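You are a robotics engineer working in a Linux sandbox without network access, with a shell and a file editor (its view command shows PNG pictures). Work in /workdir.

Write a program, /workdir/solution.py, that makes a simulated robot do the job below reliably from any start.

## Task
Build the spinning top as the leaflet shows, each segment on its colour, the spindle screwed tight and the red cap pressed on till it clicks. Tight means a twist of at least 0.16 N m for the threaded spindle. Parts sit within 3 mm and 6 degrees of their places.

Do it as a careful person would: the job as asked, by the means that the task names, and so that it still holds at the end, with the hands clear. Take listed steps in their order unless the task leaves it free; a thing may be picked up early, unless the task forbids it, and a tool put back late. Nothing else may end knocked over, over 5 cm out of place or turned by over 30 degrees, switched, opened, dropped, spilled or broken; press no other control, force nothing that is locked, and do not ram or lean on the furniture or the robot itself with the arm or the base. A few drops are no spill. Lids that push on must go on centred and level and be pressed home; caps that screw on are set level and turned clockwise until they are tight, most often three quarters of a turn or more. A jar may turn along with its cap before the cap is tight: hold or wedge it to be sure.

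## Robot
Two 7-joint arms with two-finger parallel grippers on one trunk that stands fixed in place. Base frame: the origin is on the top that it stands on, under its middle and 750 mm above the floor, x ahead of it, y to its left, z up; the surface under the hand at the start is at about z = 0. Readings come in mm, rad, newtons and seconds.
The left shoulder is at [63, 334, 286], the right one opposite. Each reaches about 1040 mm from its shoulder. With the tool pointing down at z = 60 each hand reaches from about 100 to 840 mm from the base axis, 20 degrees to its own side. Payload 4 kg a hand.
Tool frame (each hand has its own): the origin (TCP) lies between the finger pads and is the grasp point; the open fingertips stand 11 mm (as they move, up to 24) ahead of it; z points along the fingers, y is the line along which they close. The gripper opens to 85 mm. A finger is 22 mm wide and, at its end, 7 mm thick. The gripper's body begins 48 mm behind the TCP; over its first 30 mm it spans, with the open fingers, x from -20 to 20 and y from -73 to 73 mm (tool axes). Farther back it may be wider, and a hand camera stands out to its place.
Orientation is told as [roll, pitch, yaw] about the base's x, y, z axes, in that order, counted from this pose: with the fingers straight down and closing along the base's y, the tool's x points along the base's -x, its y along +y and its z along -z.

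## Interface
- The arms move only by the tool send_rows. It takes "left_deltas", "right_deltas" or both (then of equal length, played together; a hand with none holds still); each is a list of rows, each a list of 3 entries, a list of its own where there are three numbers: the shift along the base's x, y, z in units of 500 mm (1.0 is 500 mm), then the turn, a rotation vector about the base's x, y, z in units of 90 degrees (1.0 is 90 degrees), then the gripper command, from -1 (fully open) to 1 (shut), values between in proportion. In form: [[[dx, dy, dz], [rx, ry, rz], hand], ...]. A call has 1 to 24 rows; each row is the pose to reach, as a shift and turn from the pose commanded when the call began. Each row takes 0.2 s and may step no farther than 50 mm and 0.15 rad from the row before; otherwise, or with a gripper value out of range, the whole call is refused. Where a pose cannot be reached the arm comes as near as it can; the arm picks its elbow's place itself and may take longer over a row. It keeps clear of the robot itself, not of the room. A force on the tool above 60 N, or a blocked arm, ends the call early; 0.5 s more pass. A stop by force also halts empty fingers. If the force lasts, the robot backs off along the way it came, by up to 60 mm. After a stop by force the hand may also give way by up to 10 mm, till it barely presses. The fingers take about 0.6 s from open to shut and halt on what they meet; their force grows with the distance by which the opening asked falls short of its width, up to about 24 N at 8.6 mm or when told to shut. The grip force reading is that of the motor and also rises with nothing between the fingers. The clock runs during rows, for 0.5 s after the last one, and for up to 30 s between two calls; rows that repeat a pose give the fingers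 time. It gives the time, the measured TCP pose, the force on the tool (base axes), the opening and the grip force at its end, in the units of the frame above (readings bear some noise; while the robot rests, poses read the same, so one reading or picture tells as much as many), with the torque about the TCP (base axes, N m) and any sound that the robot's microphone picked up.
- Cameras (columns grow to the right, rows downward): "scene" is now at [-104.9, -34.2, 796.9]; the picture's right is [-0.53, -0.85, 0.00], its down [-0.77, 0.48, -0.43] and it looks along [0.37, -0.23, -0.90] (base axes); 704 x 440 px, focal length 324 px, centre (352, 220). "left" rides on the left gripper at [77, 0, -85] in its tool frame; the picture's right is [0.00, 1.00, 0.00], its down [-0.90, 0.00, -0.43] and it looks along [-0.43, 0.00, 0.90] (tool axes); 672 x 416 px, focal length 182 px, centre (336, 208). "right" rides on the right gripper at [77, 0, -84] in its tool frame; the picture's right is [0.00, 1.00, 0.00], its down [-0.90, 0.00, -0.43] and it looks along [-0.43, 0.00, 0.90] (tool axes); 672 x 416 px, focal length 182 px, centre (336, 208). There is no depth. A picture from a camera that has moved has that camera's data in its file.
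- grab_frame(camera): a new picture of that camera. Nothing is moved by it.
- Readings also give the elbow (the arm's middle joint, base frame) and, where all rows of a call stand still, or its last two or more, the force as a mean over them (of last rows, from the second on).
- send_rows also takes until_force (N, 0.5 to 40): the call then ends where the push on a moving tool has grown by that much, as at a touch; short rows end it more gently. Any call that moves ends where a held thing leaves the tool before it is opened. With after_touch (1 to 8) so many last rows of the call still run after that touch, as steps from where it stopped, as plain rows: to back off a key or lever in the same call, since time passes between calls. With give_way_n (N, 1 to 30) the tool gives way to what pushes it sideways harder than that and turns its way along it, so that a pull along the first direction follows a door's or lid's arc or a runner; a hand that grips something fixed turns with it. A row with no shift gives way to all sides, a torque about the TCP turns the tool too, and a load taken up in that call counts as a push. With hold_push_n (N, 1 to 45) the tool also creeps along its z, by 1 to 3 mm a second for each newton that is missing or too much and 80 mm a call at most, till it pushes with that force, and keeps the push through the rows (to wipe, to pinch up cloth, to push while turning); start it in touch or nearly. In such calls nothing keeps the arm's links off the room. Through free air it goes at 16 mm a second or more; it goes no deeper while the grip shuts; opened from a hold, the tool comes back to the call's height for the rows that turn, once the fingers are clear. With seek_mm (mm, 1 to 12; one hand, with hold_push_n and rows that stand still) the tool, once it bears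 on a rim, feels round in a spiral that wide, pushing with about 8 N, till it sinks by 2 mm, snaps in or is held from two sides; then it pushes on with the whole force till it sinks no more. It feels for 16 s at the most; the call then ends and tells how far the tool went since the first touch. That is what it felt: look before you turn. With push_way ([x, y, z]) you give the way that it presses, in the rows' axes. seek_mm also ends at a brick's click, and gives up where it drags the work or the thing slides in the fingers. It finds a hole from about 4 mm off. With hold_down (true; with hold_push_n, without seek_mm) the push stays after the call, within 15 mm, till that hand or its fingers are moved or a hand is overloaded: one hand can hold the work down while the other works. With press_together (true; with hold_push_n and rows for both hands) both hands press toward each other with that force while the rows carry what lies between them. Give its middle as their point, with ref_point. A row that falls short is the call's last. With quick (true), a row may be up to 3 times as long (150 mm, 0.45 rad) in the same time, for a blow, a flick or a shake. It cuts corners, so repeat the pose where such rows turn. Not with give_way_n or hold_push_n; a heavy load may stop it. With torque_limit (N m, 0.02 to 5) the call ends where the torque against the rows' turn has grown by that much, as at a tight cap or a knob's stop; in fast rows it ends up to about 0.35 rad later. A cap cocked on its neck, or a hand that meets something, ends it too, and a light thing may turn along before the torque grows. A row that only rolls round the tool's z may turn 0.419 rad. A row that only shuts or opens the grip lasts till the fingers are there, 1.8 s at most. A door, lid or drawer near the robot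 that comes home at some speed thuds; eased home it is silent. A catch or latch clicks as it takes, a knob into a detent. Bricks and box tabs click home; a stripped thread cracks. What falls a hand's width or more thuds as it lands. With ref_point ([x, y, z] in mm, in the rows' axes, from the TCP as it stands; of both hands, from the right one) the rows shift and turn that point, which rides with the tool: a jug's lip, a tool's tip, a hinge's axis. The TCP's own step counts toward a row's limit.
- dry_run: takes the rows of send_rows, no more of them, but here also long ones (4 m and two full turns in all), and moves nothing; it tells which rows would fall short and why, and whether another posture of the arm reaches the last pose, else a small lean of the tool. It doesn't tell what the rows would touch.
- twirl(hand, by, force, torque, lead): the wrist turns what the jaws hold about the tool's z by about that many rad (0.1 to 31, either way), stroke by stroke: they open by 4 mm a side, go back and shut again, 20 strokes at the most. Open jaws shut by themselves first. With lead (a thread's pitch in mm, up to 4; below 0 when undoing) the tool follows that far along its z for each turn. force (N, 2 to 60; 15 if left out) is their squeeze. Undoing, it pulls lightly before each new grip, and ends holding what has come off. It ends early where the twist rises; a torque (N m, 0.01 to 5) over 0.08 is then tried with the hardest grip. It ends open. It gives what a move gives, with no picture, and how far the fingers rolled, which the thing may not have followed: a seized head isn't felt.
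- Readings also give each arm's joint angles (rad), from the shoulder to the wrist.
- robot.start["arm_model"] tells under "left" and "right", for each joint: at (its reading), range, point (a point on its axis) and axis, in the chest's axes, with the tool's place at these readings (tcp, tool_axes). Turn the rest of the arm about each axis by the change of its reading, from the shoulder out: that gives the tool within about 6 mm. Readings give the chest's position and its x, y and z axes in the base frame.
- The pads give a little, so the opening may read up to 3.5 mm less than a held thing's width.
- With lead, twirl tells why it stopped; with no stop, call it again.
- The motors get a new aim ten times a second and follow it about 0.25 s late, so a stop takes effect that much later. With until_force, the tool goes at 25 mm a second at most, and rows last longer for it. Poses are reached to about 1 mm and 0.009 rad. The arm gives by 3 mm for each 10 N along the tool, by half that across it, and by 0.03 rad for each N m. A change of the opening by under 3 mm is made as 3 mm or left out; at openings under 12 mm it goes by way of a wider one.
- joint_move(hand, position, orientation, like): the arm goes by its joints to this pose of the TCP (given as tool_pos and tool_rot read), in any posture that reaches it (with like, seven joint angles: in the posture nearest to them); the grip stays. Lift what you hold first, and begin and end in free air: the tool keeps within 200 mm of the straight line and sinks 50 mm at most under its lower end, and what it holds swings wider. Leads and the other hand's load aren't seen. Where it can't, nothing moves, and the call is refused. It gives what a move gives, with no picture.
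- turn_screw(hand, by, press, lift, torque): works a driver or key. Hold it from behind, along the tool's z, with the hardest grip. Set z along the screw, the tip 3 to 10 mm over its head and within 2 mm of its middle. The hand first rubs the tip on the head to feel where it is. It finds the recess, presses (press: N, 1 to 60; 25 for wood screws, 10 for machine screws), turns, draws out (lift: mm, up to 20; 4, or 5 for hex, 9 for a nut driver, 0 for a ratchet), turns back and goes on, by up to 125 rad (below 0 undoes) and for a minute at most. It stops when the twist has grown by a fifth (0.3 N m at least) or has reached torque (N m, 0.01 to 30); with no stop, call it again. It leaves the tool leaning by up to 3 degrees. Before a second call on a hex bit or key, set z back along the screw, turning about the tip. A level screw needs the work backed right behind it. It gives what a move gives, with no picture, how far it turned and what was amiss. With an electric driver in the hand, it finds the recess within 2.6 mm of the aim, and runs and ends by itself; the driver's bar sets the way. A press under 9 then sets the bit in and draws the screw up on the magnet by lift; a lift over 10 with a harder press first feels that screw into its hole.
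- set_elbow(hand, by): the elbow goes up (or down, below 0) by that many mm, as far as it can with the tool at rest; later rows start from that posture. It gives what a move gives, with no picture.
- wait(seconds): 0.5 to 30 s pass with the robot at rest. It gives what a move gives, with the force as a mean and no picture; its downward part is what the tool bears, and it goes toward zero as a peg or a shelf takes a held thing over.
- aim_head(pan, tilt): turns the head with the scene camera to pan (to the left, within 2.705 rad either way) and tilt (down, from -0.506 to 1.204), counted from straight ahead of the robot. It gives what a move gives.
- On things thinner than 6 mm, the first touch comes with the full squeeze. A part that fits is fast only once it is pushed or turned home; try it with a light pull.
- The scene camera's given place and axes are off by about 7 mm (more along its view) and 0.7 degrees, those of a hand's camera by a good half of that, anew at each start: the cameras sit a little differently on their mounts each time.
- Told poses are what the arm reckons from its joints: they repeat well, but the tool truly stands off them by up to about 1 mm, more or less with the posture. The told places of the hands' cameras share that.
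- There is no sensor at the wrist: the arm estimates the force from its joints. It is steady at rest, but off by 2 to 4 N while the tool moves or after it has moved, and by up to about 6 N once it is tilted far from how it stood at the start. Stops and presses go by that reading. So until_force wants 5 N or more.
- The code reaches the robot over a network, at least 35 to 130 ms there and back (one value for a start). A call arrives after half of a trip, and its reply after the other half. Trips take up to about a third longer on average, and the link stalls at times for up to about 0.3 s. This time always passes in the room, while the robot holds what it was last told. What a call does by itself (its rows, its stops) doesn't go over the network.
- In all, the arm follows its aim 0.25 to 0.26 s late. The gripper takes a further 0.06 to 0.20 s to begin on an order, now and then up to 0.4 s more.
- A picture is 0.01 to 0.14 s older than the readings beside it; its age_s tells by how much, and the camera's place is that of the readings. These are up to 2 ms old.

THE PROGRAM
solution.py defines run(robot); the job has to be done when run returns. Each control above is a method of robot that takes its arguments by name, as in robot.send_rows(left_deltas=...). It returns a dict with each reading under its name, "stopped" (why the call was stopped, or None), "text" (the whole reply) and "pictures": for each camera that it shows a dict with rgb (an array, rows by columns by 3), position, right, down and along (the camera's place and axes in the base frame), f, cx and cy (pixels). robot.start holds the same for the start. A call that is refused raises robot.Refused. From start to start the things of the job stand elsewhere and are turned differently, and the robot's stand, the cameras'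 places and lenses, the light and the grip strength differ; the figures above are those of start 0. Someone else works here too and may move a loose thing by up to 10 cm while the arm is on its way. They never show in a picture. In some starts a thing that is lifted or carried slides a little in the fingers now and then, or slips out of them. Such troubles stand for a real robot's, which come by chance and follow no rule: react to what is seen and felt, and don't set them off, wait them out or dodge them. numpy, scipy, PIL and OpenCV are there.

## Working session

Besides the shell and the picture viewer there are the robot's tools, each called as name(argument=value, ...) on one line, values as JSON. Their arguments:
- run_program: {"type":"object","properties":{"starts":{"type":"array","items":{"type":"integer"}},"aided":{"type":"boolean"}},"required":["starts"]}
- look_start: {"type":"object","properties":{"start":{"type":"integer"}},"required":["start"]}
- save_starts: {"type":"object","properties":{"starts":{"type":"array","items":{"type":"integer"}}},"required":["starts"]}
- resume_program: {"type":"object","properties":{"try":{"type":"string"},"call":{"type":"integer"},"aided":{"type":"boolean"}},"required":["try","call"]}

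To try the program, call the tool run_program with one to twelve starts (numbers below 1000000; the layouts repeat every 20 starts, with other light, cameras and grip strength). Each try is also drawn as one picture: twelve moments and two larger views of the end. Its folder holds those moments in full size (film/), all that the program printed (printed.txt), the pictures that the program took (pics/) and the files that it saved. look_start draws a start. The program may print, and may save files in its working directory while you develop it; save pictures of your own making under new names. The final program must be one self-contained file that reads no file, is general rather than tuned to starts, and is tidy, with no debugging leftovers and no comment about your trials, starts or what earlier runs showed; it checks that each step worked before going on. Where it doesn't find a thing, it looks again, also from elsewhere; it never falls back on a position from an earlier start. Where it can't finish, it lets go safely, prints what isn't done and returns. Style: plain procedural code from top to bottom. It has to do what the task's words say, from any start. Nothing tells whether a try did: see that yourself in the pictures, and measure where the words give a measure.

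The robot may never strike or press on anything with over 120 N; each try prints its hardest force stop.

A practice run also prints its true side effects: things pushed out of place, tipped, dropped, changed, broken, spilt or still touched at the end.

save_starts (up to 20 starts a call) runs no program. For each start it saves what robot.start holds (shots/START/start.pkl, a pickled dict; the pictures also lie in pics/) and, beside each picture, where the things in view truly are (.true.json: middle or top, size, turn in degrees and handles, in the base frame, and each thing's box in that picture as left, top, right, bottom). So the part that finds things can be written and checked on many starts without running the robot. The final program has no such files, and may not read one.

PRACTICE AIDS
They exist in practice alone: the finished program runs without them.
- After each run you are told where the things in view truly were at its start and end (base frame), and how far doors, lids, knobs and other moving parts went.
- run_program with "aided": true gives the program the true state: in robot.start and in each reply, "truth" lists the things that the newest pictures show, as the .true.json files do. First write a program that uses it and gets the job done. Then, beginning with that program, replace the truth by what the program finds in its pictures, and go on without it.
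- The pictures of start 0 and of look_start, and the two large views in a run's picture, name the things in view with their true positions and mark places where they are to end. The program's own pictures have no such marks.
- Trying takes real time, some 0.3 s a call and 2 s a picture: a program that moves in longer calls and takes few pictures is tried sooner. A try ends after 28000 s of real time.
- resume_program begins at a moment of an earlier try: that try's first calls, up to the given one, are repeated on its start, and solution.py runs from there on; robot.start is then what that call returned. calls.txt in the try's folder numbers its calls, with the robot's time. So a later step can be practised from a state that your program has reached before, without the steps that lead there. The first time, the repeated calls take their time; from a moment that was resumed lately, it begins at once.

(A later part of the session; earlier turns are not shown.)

```bash
cd /workdir && cat src/c_plan.py
```

```text
# ---------------------------------------------------------------- planning
# A pose is x, y, z, heading, pitch. The camera rides behind the heading, and with a pitch
# above 0 the hand leans forward over its fingers, so that the camera is on its upper side.

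UPPER_ARM, FOREARM, WRIST = 420.8, 314.3, 309.5
HEADINGS = np.arange(24) * PI / 12


def pose_frame(pose):
    return frame(pose[:3], turn_z(pose[3]) @ turn_y(pose[4]) @ FINGERS_DOWN)


def pose_of(tool):
    heading = bearing(tool[:3, 1]) - PI / 2
    fingers = turn_z(-heading) @ tool[:3, 2]
    return np.r_[tool[:3, 3], heading, np.arctan2(-fingers[0], -fingers[2])]


def pose_now(hand):
    return pose_of(tool_frame(hand))


def raised(pose, by):
    return pose + (0, 0, by, 0, 0)


def shoulder(hand):
    return np.array([63.0, 334.0 * SIDE[hand], 286.0])


def station(hand, outward, radius, z):
    """A pose round the arm's own base, so far to its own side, with the camera facing the base."""
    around = SIDE[hand] * outward
    return np.r_[shoulder(hand)[:2] + radius * np.array([np.cos(around), np.sin(around)]), z, around + PI, 0.0]


def home(hand):
    """Where a hand waits: to its own side, as far as the wall allows."""
    room = job["mat"][3] - 170 - shoulder("left")[1] if hand == "left" else np.inf
    return station(hand, np.arcsin(np.clip(room / 290, -0.15, 0.7)), 290.0, 380.0)


def other(hand):
    return HANDS[1 - HANDS.index(hand)]


def postures(hand, poses):
    """Joint angles that reach poses with the elbow up, and where elbow and wrist then are."""
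    tools = np.array([pose_frame(pose) for pose in poses])
    wrist = tools[:, :3, 3] - WRIST * tools[:, :3, 2]
    span = wrist - shoulder(hand)
    length, around = np.linalg.norm(span, axis=1), bearing(span.T)
    bend = np.arccos(np.clip((length ** 2 - UPPER_ARM ** 2 - FOREARM ** 2) / (2 * UPPER_ARM * FOREARM), -1, 1))
    lean = np.arccos(span[:, 2] / length) - np.arctan2(FOREARM * np.sin(bend), UPPER_ARM + FOREARM * np.cos(bend))
    forearm = Rotation.from_euler("ZY", np.c_[around, lean + bend]).as_matrix()
    m = forearm.transpose(0, 2, 1) @ tools[:, :3, :3]
    angles = np.c_[-SIDE[hand] * around, lean, np.zeros(len(tools)), bend,
                   SIDE[hand] * np.arctan2(m[:, 1, 2], m[:, 0, 2]), np.arccos(np.clip(m[:, 2, 2], -1, 1)),
                   wrap(PI + SIDE[hand] * np.arctan2(m[:, 2, 1], -m[:, 2, 0]))]
    return angles, wrist - FOREARM * forearm[:, :, 2], wrist


def joint_room(angles):
    """How far the joints stay from their ends and from folding the wrist straight."""
    return np.min([2.8 - abs(angles[:, 0]), 2.5 - angles[:, 3], angles[:, 3] - 0.45, 2.2 - abs(angles[:, 4]),
                   angles[:, 5] - 0.15, 1.92 - angles[:, 5], 2.8 - abs(angles[:, 6])], axis=0)


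def hand_balls(opening):
    """The hand as balls (x, y, z, radius) in the tool frame; the pads come first."""
    half, tip = opening / 2, fingertip(opening)
    pads = np.c_[box((-11, 0, 11), (-half - 7, -half, half, half + 7), (tip, tip - 12, tip - 25)), np.zeros(36)]
    links = [(0, s * y, z, r) for s in (-1, 1) for y, z, r in (
        (half + 13, tip - 40, 15), (half + 22, tip - 54, 13), (45 + half / 2.1, -55, 14),
        (54 + half / 5, -80, 14), (20, -70, 25))]
    rest = [(0, 0, z, 46) for z in range(-95, -340, -35)]
    rest += [(80, -12, -97, 28), (80, 12, -97, 28), (50, 0, -120, 28), (55, -25, -175, 34), (55, 25, -175, 34)]
    return np.vstack([pads, links, rest])


def gap_to_column(out, over):
    """Distance from a column, of points that lie so far out from its side and so far over its top."""
    return np.hypot(np.maximum(out, 0), np.maximum(over, 0)) + np.minimum(np.maximum(out, over), 0)


def gap_to_cylinder(points, centre, radius, top):
    return gap_to_column(np.linalg.norm(points[..., :2] - centre[:2], axis=-1) - radius, points[..., 2] - top)


def footprint(name, place):
    """Upright cylinders (centre, radius, top) that hold a part."""
    if name in SEGMENTS and lean_of(place) < 0.1:
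        return [(apply(place, (0, y, 0)), r, place[2, 3] + top)
                for y, r, top in ((-26, 16, 8), (0, 24, 8), (26, 16, 8), (0, 6, 21))]
    if name == "spindle" and 1.7 < lean_of(place) < 1.8:
        return [(apply(place, (0, 0, z)), r, top) for z, r, top in ((7, 16, 28), (30, 12, 16), (54, 12, 12))]
    pieces = [apply(place, piece) for piece in SHAPE[name]]
    return [(p.mean(0), np.linalg.norm((p - p.mean(0))[:, :2], axis=1).max(), p[:, 2].max()) for p in pieces]


def gaps_to_top(points, margin):
    """Distances of points from the stand and from what is built of the top, with a margin or closely."""
    body = job["body"]["scene"]
    local, z = (points - body[:3, 3]) @ body[:3, :3], points[..., 2]
    plate = abs(local[..., :2]).max(-1) - 60
    if margin:
        return [np.maximum(plate, z - 13), gap_to_cylinder(points, body[:3, 3], 58, 88),
                gap_to_cylinder(points, body[:3, 3], 15, job["top"])]
    rim = (local @ turn_z(PI / 6) @ ring(1, 0, 6).T).max(-1) - RIM_RADIUS * np.cos(PI / 6)
    cylinders = [(body[:3, 3], 5, POST_Z)] + [c for name, place in job["built"].items() for c in footprint(name, place)]
    return [np.maximum(plate, z - 9), gap_to_column(rim - 3, z - FLOOR_Z), gap_to_column(abs(rim) - 3, z - RIM_Z)] + \
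        [gap_to_cylinder(points, *cylinder) for cylinder in cylinders]


def gap_to_room(points, skip=()):
    """Distance of points from the walls, the leaflet, the top on its stand and the loose parts.

    skip may name parts, the "body", or the "margin" that is kept round it.
    """
    _, front, right, left = job["mat"]
    gaps = [front - 20 - points[..., 0], left - 20 - points[..., 1],
            np.maximum(points[..., 1] - right, points[..., 2] - 220)]
    x, y, yaw = job["leaflet"]
    local = (points - (x, y, 0)) @ turn_z(yaw)
    slope = np.arctan2(LEAFLET_HEIGHT, LEAFLET_DEPTH)
    face = local[..., 2] * np.cos(slope) - (local[..., 0] + LEAFLET_DEPTH / 2) * np.sin(slope)
    gaps.append(np.max([face, abs(local[..., 1]) - LEAFLET_WIDTH / 2, local[..., 2] - LEAFLET_HEIGHT,
                        -local[..., 0] - LEAFLET_DEPTH / 2], axis=0) - 10)
    cylinders = [c for name, place in job["things"].items() if name not in skip for c in footprint(name, place)]
    gaps += [gap_to_cylinder(points, centre, radius + 4, top) for centre, radius, top in cylinders]
    if "body" not in skip:
        gaps += gaps_to_top(points, "margin" not in skip)
    return np.min(gaps, axis=0)


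def gap_to_robot(points, capsules):
    return np.min([distance_to_line(points, a, b) - radius for a, b, radius in capsules], axis=0)


def clearance(hand, poses, opening, skip=(), load=None):
    """For each pose: the least gap round the hand and its load, and the arm's joint angles."""
    tools = np.array([pose_frame(pose) for pose in poses])
    balls = hand_balls(opening)
    if load is not None:
        balls = np.vstack([np.c_[load, np.zeros(len(load))], balls])
    points = np.einsum("nij,kj->nki", tools[:, :3, :3], balls[:, :3]) + tools[:, None, :3, 3]
    others = job["parked"][other(hand)] + MAST
    own = [(shoulder(hand) * (1, 1, 0), shoulder(hand), 52)]
    gaps = np.minimum(gap_to_room(points, skip), gap_to_robot(points, others + own))
    over_table = np.where(balls[:, 3] > 0, points[..., 2] - 4, np.where(points[..., 2] > -1.5, np.inf, -1))
    gaps = (np.minimum(gaps, over_table) - balls[:, 3]).min(1)
    angles, elbow, wrist = postures(hand, poses)
    links = np.concatenate([np.linspace(elbow, wrist, 6, axis=1),
                            np.linspace(0.6 * elbow + 0.4 * shoulder(hand), elbow, 3, axis=1)], axis=1)
    return np.minimum(gaps, np.minimum(gap_to_robot(links, others) - 35, gap_to_room(links) - 60).min(1)), angles


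def pose_costs(hand, poses, opening, skip=(), load=None):
    """How awkward each pose is; infinite where it cannot be taken."""
    gaps, angles = clearance(hand, poses, opening, skip, load)
    room = joint_room(angles)
    cost = 3 * np.clip(1 - gaps / 30, 0, 1) ** 2 + 2 * np.clip(1 - room / 0.35, 0, 1) ** 2 + 0.2 * angles[:, 4] ** 2
    return np.where((gaps > 0) & (room > 0), cost, np.inf)


def column_costs(hand, poses, opening, skip=(), load=None, heights=(0, 30, 70)):
    """The same for coming straight down into each pose."""
    return np.max([pose_costs(hand, raised(np.array(poses), by), opening, skip, load) for by in heights], axis=0)


def steps_between(a, b, pivot=None):
    """Poses in small steps from a to b: straight, or swinging round a pivot."""
    count = int(np.ceil(max(np.linalg.norm(b[:3] - a[:3]) / (30 if pivot is None else 24),
                            np.linalg.norm(b[3:] - a[3:]) / 0.11, 1e-9)))
    poses = np.linspace(a, b, count + 1)[1:]
    if pivot is not None:
        spoke_a, spoke_b, share = (a[:2] - pivot[:2]), (b[:2] - pivot[:2]), np.arange(1, count + 1) / count
        angle = bearing(spoke_a) + share * (bearing(spoke_b) - bearing(spoke_a))
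        radius = (1 - share) * np.linalg.norm(spoke_a) + share * np.linalg.norm(spoke_b)
        poses[:, :2] = pivot[:2] + radius[:, None] * np.c_[np.cos(angle), np.sin(angle)]
    return poses


def routes(hand, start, goal, opening, skip=(), load=None):
    """Clear ways from pose to pose (up, across, down), the lowest and shortest first."""
    ends, end_angles = clearance(hand, [start, goal], opening, skip, load)
    if ends[1] < -3:
        return
    least_room = min(0.0, joint_room(end_angles).min()) - 0.02
    unwinds = SIDE[hand] * (end_angles[0, 6] - end_angles[1, 6] + end_angles[0, 0] - end_angles[1, 0])
    turn = wrap(goal[3] - start[3] - unwinds)
    turns = [unwinds + turn] + [unwinds + turn - np.sign(turn) * 2 * PI] * int(abs(turn) > 1)
    for wanted, height in [(14, z) for z in (0, 110, 160, 220, 290, 370)] + [(2, z) for z in (160, 220, 290)]:
        for turn in turns:
            end = np.r_[goal[:3], start[3] + turn, goal[4]]
            a, b = (np.r_[pose[:2], max(pose[2], height), pose[3:]] for pose in (start, end))
            via = np.r_[320.0, 150.0 * SIDE[hand], max(a[2], b[2]), (a[3] + b[3]) / 2, 0]
            for across in ([steps_between(a, b)], [steps_between(a, b, shoulder(hand))],
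                           [steps_between(a, via, shoulder(hand)), steps_between(via, b, shoulder(hand))]):
                path = np.vstack([steps_between(start, a)] + across + [steps_between(b, end)])
                gaps, angles = clearance(hand, path, opening, skip, load)
                if gaps.min() > min(wanted, ends.min() - 1) and joint_room(angles).min() > least_room and \
                        abs(np.diff(np.r_[end_angles[0, 6], angles[:, 6]])).max() < 1:
                    yield path


# How each part is held: the width between the pads, the height on its axis that they aim at,
# and the height that they stay above while it stands.
GRIP = {colour: (12.0, 15.0, 9.5) for colour in SEGMENTS}
GRIP.update(ballast=(18.0, 19.0, 10.0), lid=(24.6, 30.0, 23.0), spindle=(26.0, 9.0, 3.5),
            sleeve=(22.0, 27.0, 14.0), cap=(26.0, 9.0, 3.0))
GRIP_LYING = {"ballast": (43.8, 3.0, 7.0), "spindle": (9.2, 33.0, 2.0), "sleeve": (22.0, 19.0, 2.5), "cap": (26.0, 8.0, 2.5)}
# A segment that lies on its knob is held by its faces if it is steep, and else by two edges.
GRIP_FACES, GRIP_EDGES = (24.0, 4.0, 23.0), (41.0, 4.0, 2.5)
SPARE = 16.0
HOVER = 14.0


def grip_of(name, place):
    if name in SEGMENTS and lean_of(place) > 1.9:
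        return GRIP_FACES if lean_of(place) < 2.3 else GRIP_EDGES
    return GRIP_LYING[name] if name in GRIP_LYING and lies(place) else GRIP[name]


def grasp_pose(name, place, turn, pitch):
    """The pose that holds a part, with the heading turned so much from the part's own."""
    width, aim, floor = grip_of(name, place)
    heading, point = heading_of(place) + turn, apply(place, (0, 0, aim))
    across, _, back = (turn_z(heading) @ turn_y(pitch)).T
    if grip_of(name, place) is GRIP[name]:
        sine, cosine = across @ place[:3, 2], max(back @ place[:3, 2], 0.05)
        depth = max((aim - floor - 11 * abs(sine)) / cosine, 4.0)
        point = point + across * (11 * abs(sine) + depth * cosine - aim + floor) * sine / (sine ** 2 + 1e-6)
    else:
        depth = min((point[2] - floor - 11 * abs(np.sin(pitch))) / np.cos(pitch), 6.0 if askew(name, place) else 16.0)
    return np.r_[point - back * (depth - fingertip(width)), heading, pitch]


def load_points(name, held):
    """Points on a held part, in the tool frame."""
    return apply(held, np.vstack([piece[::3] if len(piece) > 12 else piece for piece in SHAPE[name]]))


def seat_frames(hand, name):
    """The frames that a part may have on the top, at height 0."""
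    body = job["body"][hand]
    if name in SEGMENTS:
        return [body @ frame(axes=turn_z(SEGMENTS.index(name) * 2 * PI / 3)) @ frame((SEGMENT_SEAT, 0, 0))]
    return [body @ frame(axes=turn_z(turn)) for turn in (HEADINGS[::4] if name == "lid" else HEADINGS)]


# The height of each part's underside when it is home.
SEAT_Z = dict({colour: 64.0 for colour in SEGMENTS}, ballast=55.0, lid=68.0, spindle=104.0, sleeve=120.0, cap=161.5)
# Where the spindle meets its thread and the cap its catch.
LANDING_Z = dict(SEAT_Z, spindle=111.3, cap=163.5)
STROKE = 2.65


def easy_seats(hand, name, held):
    """A part's seats that a hand holding it so can come down on, as (cost, frame), the easiest first."""
    seats = [frame(UP * SEAT_Z[name]) @ seat for seat in seat_frames(hand, name)]
    poses = np.array([pose_of(seat @ np.linalg.inv(held)) for seat in seats])
    rise = job["top"] + HOVER - SEAT_Z[name]
    costs = column_costs(hand, poses, GRIP[name][0] + SPARE, ("body", name), heights=(0, rise))
    costs = costs + 0.05 * abs(postures(hand, poses)[0][:, 6])
    if name == "spindle":
        swings = [pose_costs(hand, poses - (0, 0, 0, swing, 0), 45, ("body", name)) for swing in np.linspace(0, STROKE, 9)]
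        costs = costs + np.minimum(swings, 6).max(0)
    return [(costs[i], seats[i]) for i in np.argsort(costs) if np.isfinite(costs[i])]


def closing_turns(name, place):
    """The turns from a leaning part's own heading at which the jaws meet it squarely."""
    if grip_of(name, place) is GRIP_FACES:
        return [PI / 2]
    if grip_of(name, place) is GRIP_EDGES:
        pairs = [place[:3, :3] @ turn_z(side * PI / 6) for side in (-1, 1)]
        return [bearing(pair[:, 1]) - heading_of(place) for pair in pairs
                if abs(turn_z(bearing(pair[:, 1]))[:, 1] @ pair[:, 0]) > 0.83]
    return [0.0] if abs(place[2, 2]) < 0.95 else HEADINGS[:12]


def ways_to_take(name, place):
    """Ways to take a part as (turn, pitch, pitch at which it is set down again or None to fit it at once).

    A leaning part is swung upright, a cap on its head is first laid on its side, and any may be just moved.
    """
    if lean_of(place) < 0.08:
        turns = HEADINGS[::4] if name == "lid" else HEADINGS
        exact = [side + d for side in (0, PI) for d in (0, -0.3, 0.3)] if name in SEGMENTS else turns
        return [(turn, 0.0, None) for turn in exact if not askew(name, place)] + \
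            [(turn, p, p) for turn in turns for p in np.radians((-45, -38, -30, -20, -10, 0, 10, 20, 30, 38, 45))]
    ways = []
    for turn in [turn + side for turn in closing_turns(name, place) for side in (0, PI)]:
        axis = turn_z(-heading_of(place) - turn) @ place[:3, 2]
        lean = np.arctan2(axis[0], axis[2])
        swing = lean - np.sign(lean) * PI / 2 if name == "cap" and abs(lean) > 2.3 else np.clip(lean, -1.75, 1.75)
        swings = [swing, -swing] if name == "sleeve" and abs(abs(lean) - PI / 2) < 0.1 or abs(lean) > 3.1 else [swing]
        if grip_of(name, place) is not GRIP_FACES:
            ways += [(turn, end + s, end) for s in swings for end in np.radians(np.arange(-50, 71, 5)) if -0.88 < end + s < 1.23]
        over_plate = name in SEGMENTS and grip_of(name, place) is GRIP[name]
        ways += [(turn, p, p) for p in np.radians(np.arange(-30, 61, 15)) if lies(place) and not (over_plate and p * lean < 0)]
    return ways


def failures(name, hand, heading):
    """How often a hand has failed at a part with about this heading."""
    return sum(n == name and h == hand and abs(wrap(t - heading)) < 0.6 for n, h, t in job["failed"])


def grasp_options(name, place, onward=False):
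    """Ways to take a part as (cost, hand, turn, pitch, release), the best first; onward leaves out mere moves."""
    ways = [(turn, pitch, release) for turn, pitch, release in ways_to_take(name, place) if not onward or release != pitch]
    if not ways:
        return []
    poses = np.array([grasp_pose(name, place, turn, pitch) for turn, pitch, _ in ways])
    options, skip = [], (name, "margin") if askew(name, place) else (name,)
    for hand in job["hands"]:
        costs = column_costs(hand, poses, grip_of(name, place)[0] + SPARE, skip)
        costs += np.linalg.norm(poses[:, :2] - shoulder(hand)[:2], axis=1) / 800
        seat_cost = None
        for cost, pose, (turn, pitch, release) in zip(costs, poses, ways):
            if not np.isfinite(cost):
                continue
            if release is None:
                if seat_cost is None or name in SEGMENTS:
                    seats = easy_seats(hand, name, np.linalg.inv(pose_frame(pose)) @ place)
                    seat_cost = seats[0][0] if seats else np.inf
                cost += seat_cost + (abs(np.sin(turn)) * 2 if name in SEGMENTS else 0)
            elif release == pitch:
                cost += 5 + 3 * pitch ** 2
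            else:
                cost += 0.3 * (pitch ** 2 + release ** 2)
            if np.isfinite(cost):
                options.append((cost + 2 * failures(name, hand, pose[3]), hand, turn, pitch, release))
    return sorted(options, key=lambda option: option[0])


def on_table(name, held, pose):
    """The pose at the height at which a held part, or else the fingers, come down on the table."""
    tool = pose_frame(pose)
    part, pads = apply(tool @ held, np.vstack(SHAPE[name])), apply(tool, hand_balls(SPARE)[:36, :3])
    return raised(pose, -min(part[:, 2].min(), pads[:, 2].min() - 1.5))


def spare_places(hand, name, held, start, pitch, width):
    """Poses that set a held part down on free mat, where it is easy to take next; the best first."""
    xs, ys = np.arange(120.0, 600, 35), np.arange(-630.0, 640, 35)
    spots = np.stack(np.meshgrid(xs, ys, [15.0]), -1).reshape(-1, 3)
    size = np.linalg.norm(np.vstack(SHAPE[name])[:, :2], axis=1).max() + 12
    room = np.minimum(gap_to_room(spots, (name,)), gap_to_robot(spots, MAST) - 60) - size
    away = {side: np.linalg.norm((spots - shoulder(side))[:, :2], axis=1) for side in HANDS}
    costs = 2 * np.clip(1 - room / 70, 0, 1) ** 2 + np.linalg.norm(spots[:, :2] - start[:2], axis=1) / 300
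    costs[(room < 12) | (away[hand] < 290) | (away[hand] > 700) | (away[other(hand)] < 200)] = np.inf
    tool, load = pose_frame(np.r_[0, 0, 0, 0, pitch]), load_points(name, held)
    offset = np.r_[-middle_of(name, tool @ held)[:2], on_table(name, held, np.r_[0, 0, 0, 0, pitch])[2]]
    options = []
    for index in np.argsort(costs)[:np.isfinite(costs).sum()]:
        poses = np.array([np.r_[spots[index] * (1, 1, 0) + turn_z(h) @ offset, h, pitch] for h in HEADINGS])
        totals = costs[index] + column_costs(hand, poses, width + SPARE, (name,), load)
        sweep = np.linspace(raised(poses, 60) * (1, 1, 1, 1, 0), raised(poses, 60), 10).reshape(-1, 5)
        totals[joint_room(postures(hand, sweep)[0]).reshape(10, -1).min(0) < 0] = np.inf
        options += [(totals[i], poses[i]) for i in np.argsort(totals)[:8:4] if np.isfinite(totals[i])]
        if len(options) > 80:
            break
    ranked = []
    for cost, pose in sorted(options, key=lambda option: option[0])[:60]:
        if next(routes(hand, start, raised(pose, 40), width, (name,), load), None) is not None:
            nexts = grasp_options(name, set_down(name, pose_frame(pose) @ held), onward=True)
            ranked.append((cost + (nexts[0][0] if nexts else 20), pose))
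        if sum(total < cost + 1.5 for total, _ in ranked) >= 3:
            break
    return [pose for _, pose in sorted(ranked, key=lambda option: option[0])]


def lift_off(name, place):
    """The shift that takes a gripped part clear of the top and its stand."""
    spoke = (middle_of(name, place) - job["body"]["scene"][:3, 3]) * (1, 1, 0)
    if up_high(name, place):
        return UP * round(job["top"] + 10 - apply(place, np.vstack(SHAPE[name]))[:, 2].min())
    return UP * 30 + spoke * (20 / np.linalg.norm(spoke) if np.linalg.norm(spoke) < 100 else 0)


def grasp_plans(name, place):
    """The grasp options that the hand can come to and go on from, as (hand, turn, pitch, release)."""
    width, failed = grip_of(name, place)[0], set()
    for _, hand, turn, pitch, release in grasp_options(name, place):
        pose = grasp_pose(name, place, turn, pitch)
        if (hand, pitch, release) in failed or \
                next(routes(hand, pose_now(hand), raised(pose, 70), width + SPARE), None) is None:
            continue
        held, lifted = np.linalg.inv(pose_frame(pose)) @ place, pose + np.r_[lift_off(name, place), 0, 0]
        if release is None or spare_places(hand, name, held, lifted, release, width):
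            yield hand, turn, pitch, release
        else:
            failed.add((hand, pitch, release))


def push_plans(name, place):
    """Ways to push a part to freer mat with the shut fingers, as (cost, hand, first pose, shift), the best first."""
    points, middle, skip = apply(place, np.vstack(SHAPE[name])), middle_of(name, place) * (1, 1, 0), (name, "margin")
    plans = []
    for way in HEADINGS:
        along = turn_z(way)[:, 0]
        track = points + np.array([0, 15, 35, 70])[:, None, None] * along
        room = np.minimum(gap_to_room(track + 9 * UP, skip), gap_to_robot(track, MAST) - 30).min(1)
        if room.min() < min(room[0], 0) - 4:
            continue
        tips = middle + along * (((points - middle) @ along).min() - 14)
        poses = np.array([np.r_[tips + UP * (z + 11 * abs(np.sin(pitch))), heading, pitch] for z in (3, 12)
                          for heading in (way - PI / 2, way + PI / 2) for pitch in np.radians((0, -20, 20, -40, 40))])
        poses[:, :3] -= [fingertip(0) * pose_frame(pose)[:3, 2] for pose in poses]
        for hand in job["hands"]:
            costs = np.max([column_costs(hand, poses + np.r_[along * d, 0, 0], 0, skip) for d in (0, 25, 50, 77)], axis=0)
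            costs += poses[:, 2] / 10 + poses[:, 4] ** 2 + 4 * np.clip(1 - room[-1] / 60, 0, 2)
            plans += [(cost + 2 * failures(name, hand, pose[3]), hand, pose, along * 77)
                      for cost, pose in zip(costs, poses) if np.isfinite(cost)]
    return sorted(plans, key=lambda plan: plan[0])
```

```bash
cd /workdir && sed -n 1,370p src/e_job.py
```

```text
# ---------------------------------------------------------------- keeping track of the parts

def settle():
    """Gives each loose part the likeliest place at which it has been sighted."""
    things = {}
    for _, name, place in sorted(job["sightings"], key=lambda sighting: -sighting[0]):
        middle = middle_of(name, place)
        taken = [np.linalg.norm((middle - middle_of(n, p))[:2]) < (58 if "lid" in (n, name) else 20)
                 for n, p in things.items()]
        wrong = [n == name and np.linalg.norm((middle - spot)[:2]) < 25 for n, spot in job["mistakes"]]
        if name in job["loose"] and name not in things and not any(taken + wrong):
            things[name] = place
    job["things"] = things


def notice(view, names=None):
    """Notes where a view shows the loose parts."""
    trust = 1.0 if view["camera"] == "scene" else 0.88
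    for name in job["loose"] if names is None else names:
        job["sightings"] += [(trust * share, name, place) for share, place in find_part(view, name)]
    settle()


def record(name, place):
    """Notes a part's place as known, or with None as unknown."""
    job["sightings"] = [sighting for sighting in job["sightings"] if sighting[1] != name]
    if place is not None:
        job["sightings"].append((1.0, name, place))
        job["mistakes"] = [mistake for mistake in job["mistakes"] if mistake[0] != name]
    settle()


def lose_track(name):
    """Notes that a part has left the fingers: it may lie anyhow on the mat, or sit on the top."""
    job["holding"], job["top"] = None, max(job["top"], LANDING_Z[name] + height_of(name))
    job["unsure"].add(name)
    record(name, None)


def measured(name):
    return any(share >= 1 and n == name for share, n, _ in job["sightings"])


def doubt(name):
    """Notes that a part may lie anyhow; a place at which it was only sighted is taken for a mistake."""
    if not measured(name):
        job["mistakes"].append((name, middle_of(name, job["things"][name])))
    job["unsure"].add(name)
    record(name, None)


def well_known(name):
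    return any(share > 0.5 and place is job["things"].get(name) for share, _, place in job["sightings"])


def search(names):
    """Looks over the mat from more and more places until the parts have been sighted."""
    for outward in (0.0, -0.9, 1.3, -1.7, 0.6, 2.0):
        for hand in job["hands"]:
            if all(well_known(name) for name in names):
                break
            if travel(hand, station(hand, outward, 330.0, 270.0)):
                notice(look(hand))
                notice(look("scene"))
                park(hand)
    log("search", names, {n: p[:2, 3].round().tolist() for n, p in job["things"].items()})  # DEV


def find_fixtures():
    """Finds the mat, the leaflet and the body, and takes the hands out of the way."""
    first = look("scene")
    job["mat"] = find_mat(first)
    for hand in HANDS:
        shift(hand, UP * max(0.0, 380 - tool_frame(hand)[2, 3]), 40)
    for hand in sorted(HANDS, key=lambda h: -SIDE[h] * tool_frame(h)[1, 3]) * 2:
        if hand in job["away"] and go_home(hand):
            job["away"].discard(hand)
    job["parked"] = {hand: arm_capsules(hand) for hand in HANDS}
    views = [first]
    for pan in (0.0, -0.5, 0.5):
        call("aim_head", pan=pan, tilt=1.2)
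        views.insert(0, look("scene"))
        job["mat"], leaflet = find_mat(views[0]), find_leaflet(views[0])
        if leaflet is not None:
            job["leaflet"] = leaflet
            body = find_body(views[0])
            if body is not None:
                job["body"] = {camera: body for camera in job["mount"]}
                return views
    raise Setback("the body or the leaflet is not to be seen")


def views_round(hand, place, z):
    """Views from three sides, with the open hand at a height over a place."""
    poses = np.array([np.r_[place[:2, 3], z, heading, 0.0] for heading in HEADINGS])
    park(other(hand))
    angles, easy, views = postures(hand, poses)[0], np.flatnonzero(pose_costs(hand, poses, 85) < 4), []
    set_grip(hand, 85.0)
    for wrist in (-1.9, 0.0, 1.9) if len(easy) else ():
        if travel(hand, poses[easy[np.argmin(abs(angles[easy, 6] - wrist))]]):
            views.append(look(hand))
    return views


def handiest(place):
    """The hands in the order in which they reach a place with ease."""
    return sorted(job["hands"], key=lambda hand: abs(np.linalg.norm(place[:2, 3] - shoulder(hand)[:2]) - 430))


def calibrate(hand):
    """Looks at the body from three sides, which gives its place and the hand camera's error."""
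    views = views_round(hand, job["body"][hand], POST_Z + 44)
    park(hand)
    starts = [find_body(view) for view in views]
    starts = [start for start in starts if start is not None]
    if len(views) < 2 or not starts:
        return None
    mount, body, quality = fit_mount(views, starts[len(starts) // 2])
    log("calibrated", hand, mount[:3].round(2), np.degrees(mount[3:]).round(2), body[:3, 3].round(2), round(np.degrees(bearing(body[:3, 0])), 2), round(quality, 2), job["reading"]["clock"])  # DEV
    if quality < 0.6:
        return None
    job["mount"][hand], job["body"][hand] = mount, body
    return [mounted(view, mount) for view in views]


def survey():
    """Finds everything on the table and calibrates the cameras on the body."""
    job.update(hands=[], body={}, sightings=[], mount={camera: np.zeros(6) for camera in HANDS + ("scene",)})
    scene_views, hand_views = find_fixtures(), []
    for hand in HANDS:
        views = calibrate(hand) or calibrate(hand)
        if views:
            job["hands"].append(hand)
            hand_views += views
    if not job["hands"]:
        raise Setback("the body could not be measured")
    off = (job["body"][job["hands"][0]] - job["body"]["scene"])[:3, 3] * (1, 1, 0)
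    job["mount"]["scene"] = np.r_[off @ scene_views[0]["told"][:3, :3], 0, 0, 0]
    job["body"]["scene"] = job["body"][job["hands"][0]]
    job["leaflet"][:2] += off[:2]
    job["mat"] += np.repeat(off[:2], 2)
    for view in scene_views:
        notice(mounted(view, job["mount"]["scene"]))
    for view in hand_views:
        notice(view)
    search(ORDER)


# ---------------------------------------------------------------- taking a part

def table_spread(name, place):
    """How far off a resting part may be, in shift and turn."""
    return 4, 4, 0, 0, 0, 0.15 * has_heading(name, place)


def measure(views, name, habit=0.25):
    """A part's frame on the mat from close views; habit favours the way in which it was thought to rest."""
    expected = job["things"][name]
    found = [sighting for view in views for sighting in find_part(view, name, middle_of(name, expected), 135.0)]
    starts = [place for _, place in sorted(found, key=lambda sighting: -sighting[0])[:4 * len(views)]]
    if name in ("ballast", "cap"):
        middles = [middle_of(name, place) for place in starts[:2]]
        if len(views) > 1:
            middles += [middle_of(name, expected), np.mean(middles + [middle_of(name, expected)], axis=0)]
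        starts = [rest for middle in middles for rest in every_rest(name, middle)]
    starts.append(expected)
    if name == "lid":
        starts = [place @ frame(axes=turn_z(k * PI / 9)) for place in starts for k in range(3)]
    fits = []
    for start in starts:
        place, quality = fit_part(views, name, start, table_spread(name, start))
        score = quality + habit * (place[:3, 2] @ expected[:3, 2] > 0.9)
        if name == "cap" and shows_hole(name, place):
            score += np.mean([hole_is_dark(view, place) for view in views]) - 0.5
        fits += [(score, place, quality)] * int(quality > 0.45)
    log("  measure", name, len(views), [(p[:3, 3].round(2).tolist(), int(round(np.degrees(bearing(p[:3, 1])) - 90)), int(round(np.degrees(lean_of(p)))), float(round(q, 2))) for q, p, _ in sorted(fits, key=lambda f: -f[0])[:2]], job["reading"]["clock"], true_place(name, middle_of(name, expected)))  # DEV
    _, place, quality = max(fits, key=lambda f: f[0], default=(0.0, None, 0.0))
    for view in views: keep("measure" if len(views) == 1 else "inspect", view, name, place if fits else expected)  # DEV
    free = find_anyhow(views, name, np.r_[middle_of(name, expected)[:2], 28], 36) if quality < 0.62 and views[1:] else None
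    if free is not None and askew(name, free):
        record(name, free)
        return free
    if place is None and free is not None:
        place = set_down(name, free)
    if place is None:
        doubt(name)
        for view in views:
            notice(view)
        raise Setback("the %s is not where it was seen" % name)
    if name == "lid" or not has_heading(name, place):
        step = PI / 3 if name == "lid" else 1e-3
        turn = wrap(bearing(expected[:3, 1]) - bearing(place[:3, 1]))
        place = frame(place[:3, 3], turn_z(np.round(turn / step) * step) @ place[:3, :3])
    record(name, place)
    return place


def inspect(name):
    """Looks at a part from several sides, to tell how it has come to rest."""
    place = job["things"][name]
    for z in (100.0, 150.0, 230.0):
        for hand in handiest(place):
            views = views_round(hand, place, z)
            if len(views) > 1:
                measure(views, name, habit=0.0)
                return


def push_clear(name):
    """Pushes a part that cannot be gripped where it lies to freer mat."""
    place = job["things"][name]
    for _, hand, pose, by in push_plans(name, place)[:12]:
        park(other(hand))
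        set_grip(hand, 0.0)
        if travel(hand, raised(pose, 70), then=[pose]):
            job["attempt"] = (name, hand, pose[3])
            log("  push", name, hand, pose, by)  # DEV
            if any(lower(hand, pose[2], 4.0, 8.0) for _ in range(2)):
                shift(hand, by, 4.0, until_force=10.0)
                log("  pushed", pose_now(hand) - pose, force_on(hand))  # DEV
                shift(hand, -0.1 * by)
                record(name, set_down(name, frame(tool_frame(hand)[:3, 3] - pose[:3]) @ place))
            return


def come_over(name):
    """Brings an open hand just over a part, and returns the plan for taking it."""
    for _ in range(6):
        for hand in filter(twisted, HANDS):
            job["away"].add(hand)
            park(hand)
        place = job["things"][name]
        for hand, turn, pitch, release in grasp_plans(name, place):
            pose = grasp_pose(name, place, turn, pitch)
            park(other(hand))
            set_grip(hand, grip_of(name, place)[0] + SPARE)
            if travel(hand, raised(pose, 70), then=[pose]):
                break
        else:
            if measured(name) and not up_high(name, place):
                push_clear(name)
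            elif name in job["unsure"]:
                doubt(name)
            job["unsure"].add(name)
            raise Setback("no way to grip the %s was found" % name)
        log("plan", name, hand, round(np.degrees(turn)), round(np.degrees(pitch)), "fit" if release is None else round(np.degrees(release)), pose.round(2).tolist())  # DEV
        job["attempt"] = (name, hand, pose[3])
        if askew(name, place):
            return hand, turn, pitch, release
        view = look(hand)
        seen = measure([view], name)
        notice(view, [n for n in job["loose"] if n != name])
        pose = grasp_pose(name, seen, turn, pitch)
        turned = abs(lean_of(place) - lean_of(seen)) > 0.2 or abs(wrap(pose[3] - pose_now(hand)[3])) > 0.7
        if turned or has_moved(name, place, seen, 35) or np.isinf(column_costs(hand, [pose], opening_of(hand), (name,))):
            continue
        top = apply(seen, np.vstack(SHAPE[name]))[:, 2].max()
        tips = apply(pose_frame(pose), hand_balls(opening_of(hand))[:36, :3])[:, 2].min()
        follow(hand, steps_between(pose_now(hand), near(hand, raised(pose, np.ceil(top + 5 - tips)))))
        closer = look(hand)
        again, quality = fit_part([closer], name, seen, table_spread(name, seen), (3, 2, 1.5, 1.5))
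        keep("measure", closer, name, again)  # DEV
        log("  closer", (again - seen)[:2, 3], round(quality, 2), true_place(name, middle_of(name, seen)))  # DEV
        if quality > 0.42 and np.linalg.norm((again - seen)[:2, 3]) < 2.5:
            record(name, fit_part([view, closer], name, seen, table_spread(name, seen), (2, 1.5, 1.5))[0])
            return hand, turn, pitch, release
        job["failed"].append(job["attempt"])
        shift(hand, UP * 40)
    raise Setback("the %s does not stay in its place" % name)


def take(name):
    """Grips a part and lifts it; returns the hand, the part's frame in it, and the pitch for setting it down."""
    hand, turn, pitch, release = come_over(name)
    place = job["things"][name]
    pose, width = grasp_pose(name, place, turn, pitch), grip_of(name, place)[0]
    trim(hand, np.r_[pose[:2], tool_frame(hand)[2, 3], pose[3:]])
    if not any(lower(hand, pose[2], 4.0, 8.0) for _ in range(2)):
        raise Setback("the fingers met something over the %s" % name)
    trim(hand, pose)
    set_grip(hand, 0.0)
    log("  gripped", opening_of(hand), job["reading"][hand + "_gripper_force"], force_on(hand))  # DEV
    slack = 20.0 if grip_of(name, place) in (GRIP_FACES, GRIP_EDGES) else 7.0 * askew(name, place)
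    if not -4.0 - slack < opening_of(hand) - width < 2.5 + slack or opening_of(hand) < 4:
        raise Setback("the %s is not in the grip" % name)
    view = look(hand)
    held = np.linalg.inv(view["tool"]) @ place
    held[1, 3] -= apply(held, (0, 0, grip_of(name, place)[1]))[1]
    seen, quality = fit_held(view, name, held, UP, np.zeros(4), (0.3, 2, 0, 0), (3, 2, 1.5, 1.5))
    if quality > 0.4 and not slack:
        job["jaw middle"][hand] += (0.15 if name in ("lid", "yellow") else 1.0) * np.array([(seen - held)[1, 3], 1.0])
    held[1, 3] += job["jaw middle"][hand][0] / job["jaw middle"][hand][1]
    keep("grip", view, name, view["tool"] @ held)  # DEV
    log("  held", held[:3, 3].round(2), round(quality, 2), true_in_hand(view, name, held))  # DEV
    job["holding"] = (hand, name, held)
    shift(hand, lift_off(name, place))
    return hand, held, release


def check_hold(view):
    """The held part's frame in the tool as a view shows it now, for it may have slid."""
    hand, name, held = job["holding"]
    keep("hold", view, name, view["tool"] @ held)  # DEV
    slid = find_slide(view, name, held)
    log("  hold", opening_of(hand), job["slide log"], job["reading"]["clock"], true_in_hand(view, name, held), "SLID" * (slid is not held))  # DEV
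    job["holding"] = (hand, name, slid)
    return slid


def let_go(hand):
    job["holding"] = None
    set_grip(hand, opening_of(hand) + SPARE)


def put_aside(hand, name, held, pitch):
    """Sets a held part down on a free spot."""
    load = load_points(name, held)
    for pose in spare_places(hand, name, held, pose_now(hand), pitch, opening_of(hand)):
        if travel(hand, raised(pose, 25), (name,), load, then=[pose]):
            break
    else:
        raise Setback("there is no free spot for the %s" % name)
    log("  aside", pose.round(2))  # DEV
    held = check_hold(look(hand))
    pose = on_table(name, held, pose)
    trim(hand, raised(pose, 8))
    for _ in range(2):
        if tool_frame(hand)[2, 3] > pose[2] + 1.5:
            lower(hand, pose[2] - 2, 1.0, 5.0)
    log("  down", (pose_now(hand) - pose)[:3].round(2), force_on(hand), bool(job["reading"]["stopped"]))  # DEV
    record(name, set_down(name, tool_frame(hand) @ held))
    let_go(hand)
    follow(hand, steps_between(pose_now(hand), pose_now(hand) - np.r_[30 * tool_frame(hand)[:3, 2], 0, 0]))
    shift(hand, UP * 60)


# ---------------------------------------------------------------- fitting a part

THREAD_PITCH = 1.25
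# Twists in N m: where the spindle first sits snugly, what it is tightened to, and the least that will do.
SNUG_TWIST, TWIST, LEAST_TWIST = 0.08, 0.25, 0.19


def underside(hand, held):
    return (tool_frame(hand) @ held)[2, 3]


def carry_low(hand, name, held, pose):
    """Brings a held part close to the stand just over the mat, so that it cannot fall far on the way."""
    now, load = pose_now(hand), load_points(name, held)
    back = np.linalg.norm((now - pose)[:2])
    spots = [np.r_[pose[:2] + (now - pose)[:2] * away / back, pose[2] - SEAT_Z[name] + z, heading, 0.0]
             for heading in (pose[3], now[3]) for away in (145, 185) for z in (30, 58) if back > away + 20]
    for spot in spots:
        if pose_costs(hand, [spot], opening_of(hand), (name,), load)[0] < 2.5 and travel(hand, spot, (name,), load):
            return


def bring_over(hand, name, held):
    """Carries a held part to just over its seat, and returns that seat."""
    rise = job["top"] + HOVER - SEAT_Z[name]
    for _, seat in easy_seats(hand, name, held)[:8]:
        pose = pose_of(seat @ np.linalg.inv(held))
        carry_low(hand, name, held, pose)
        if travel(hand, raised(pose, rise), (name,), load_points(name, held), then=[pose]):
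            return seat
    raise Setback("no way to the top was found for the %s" % name)
```

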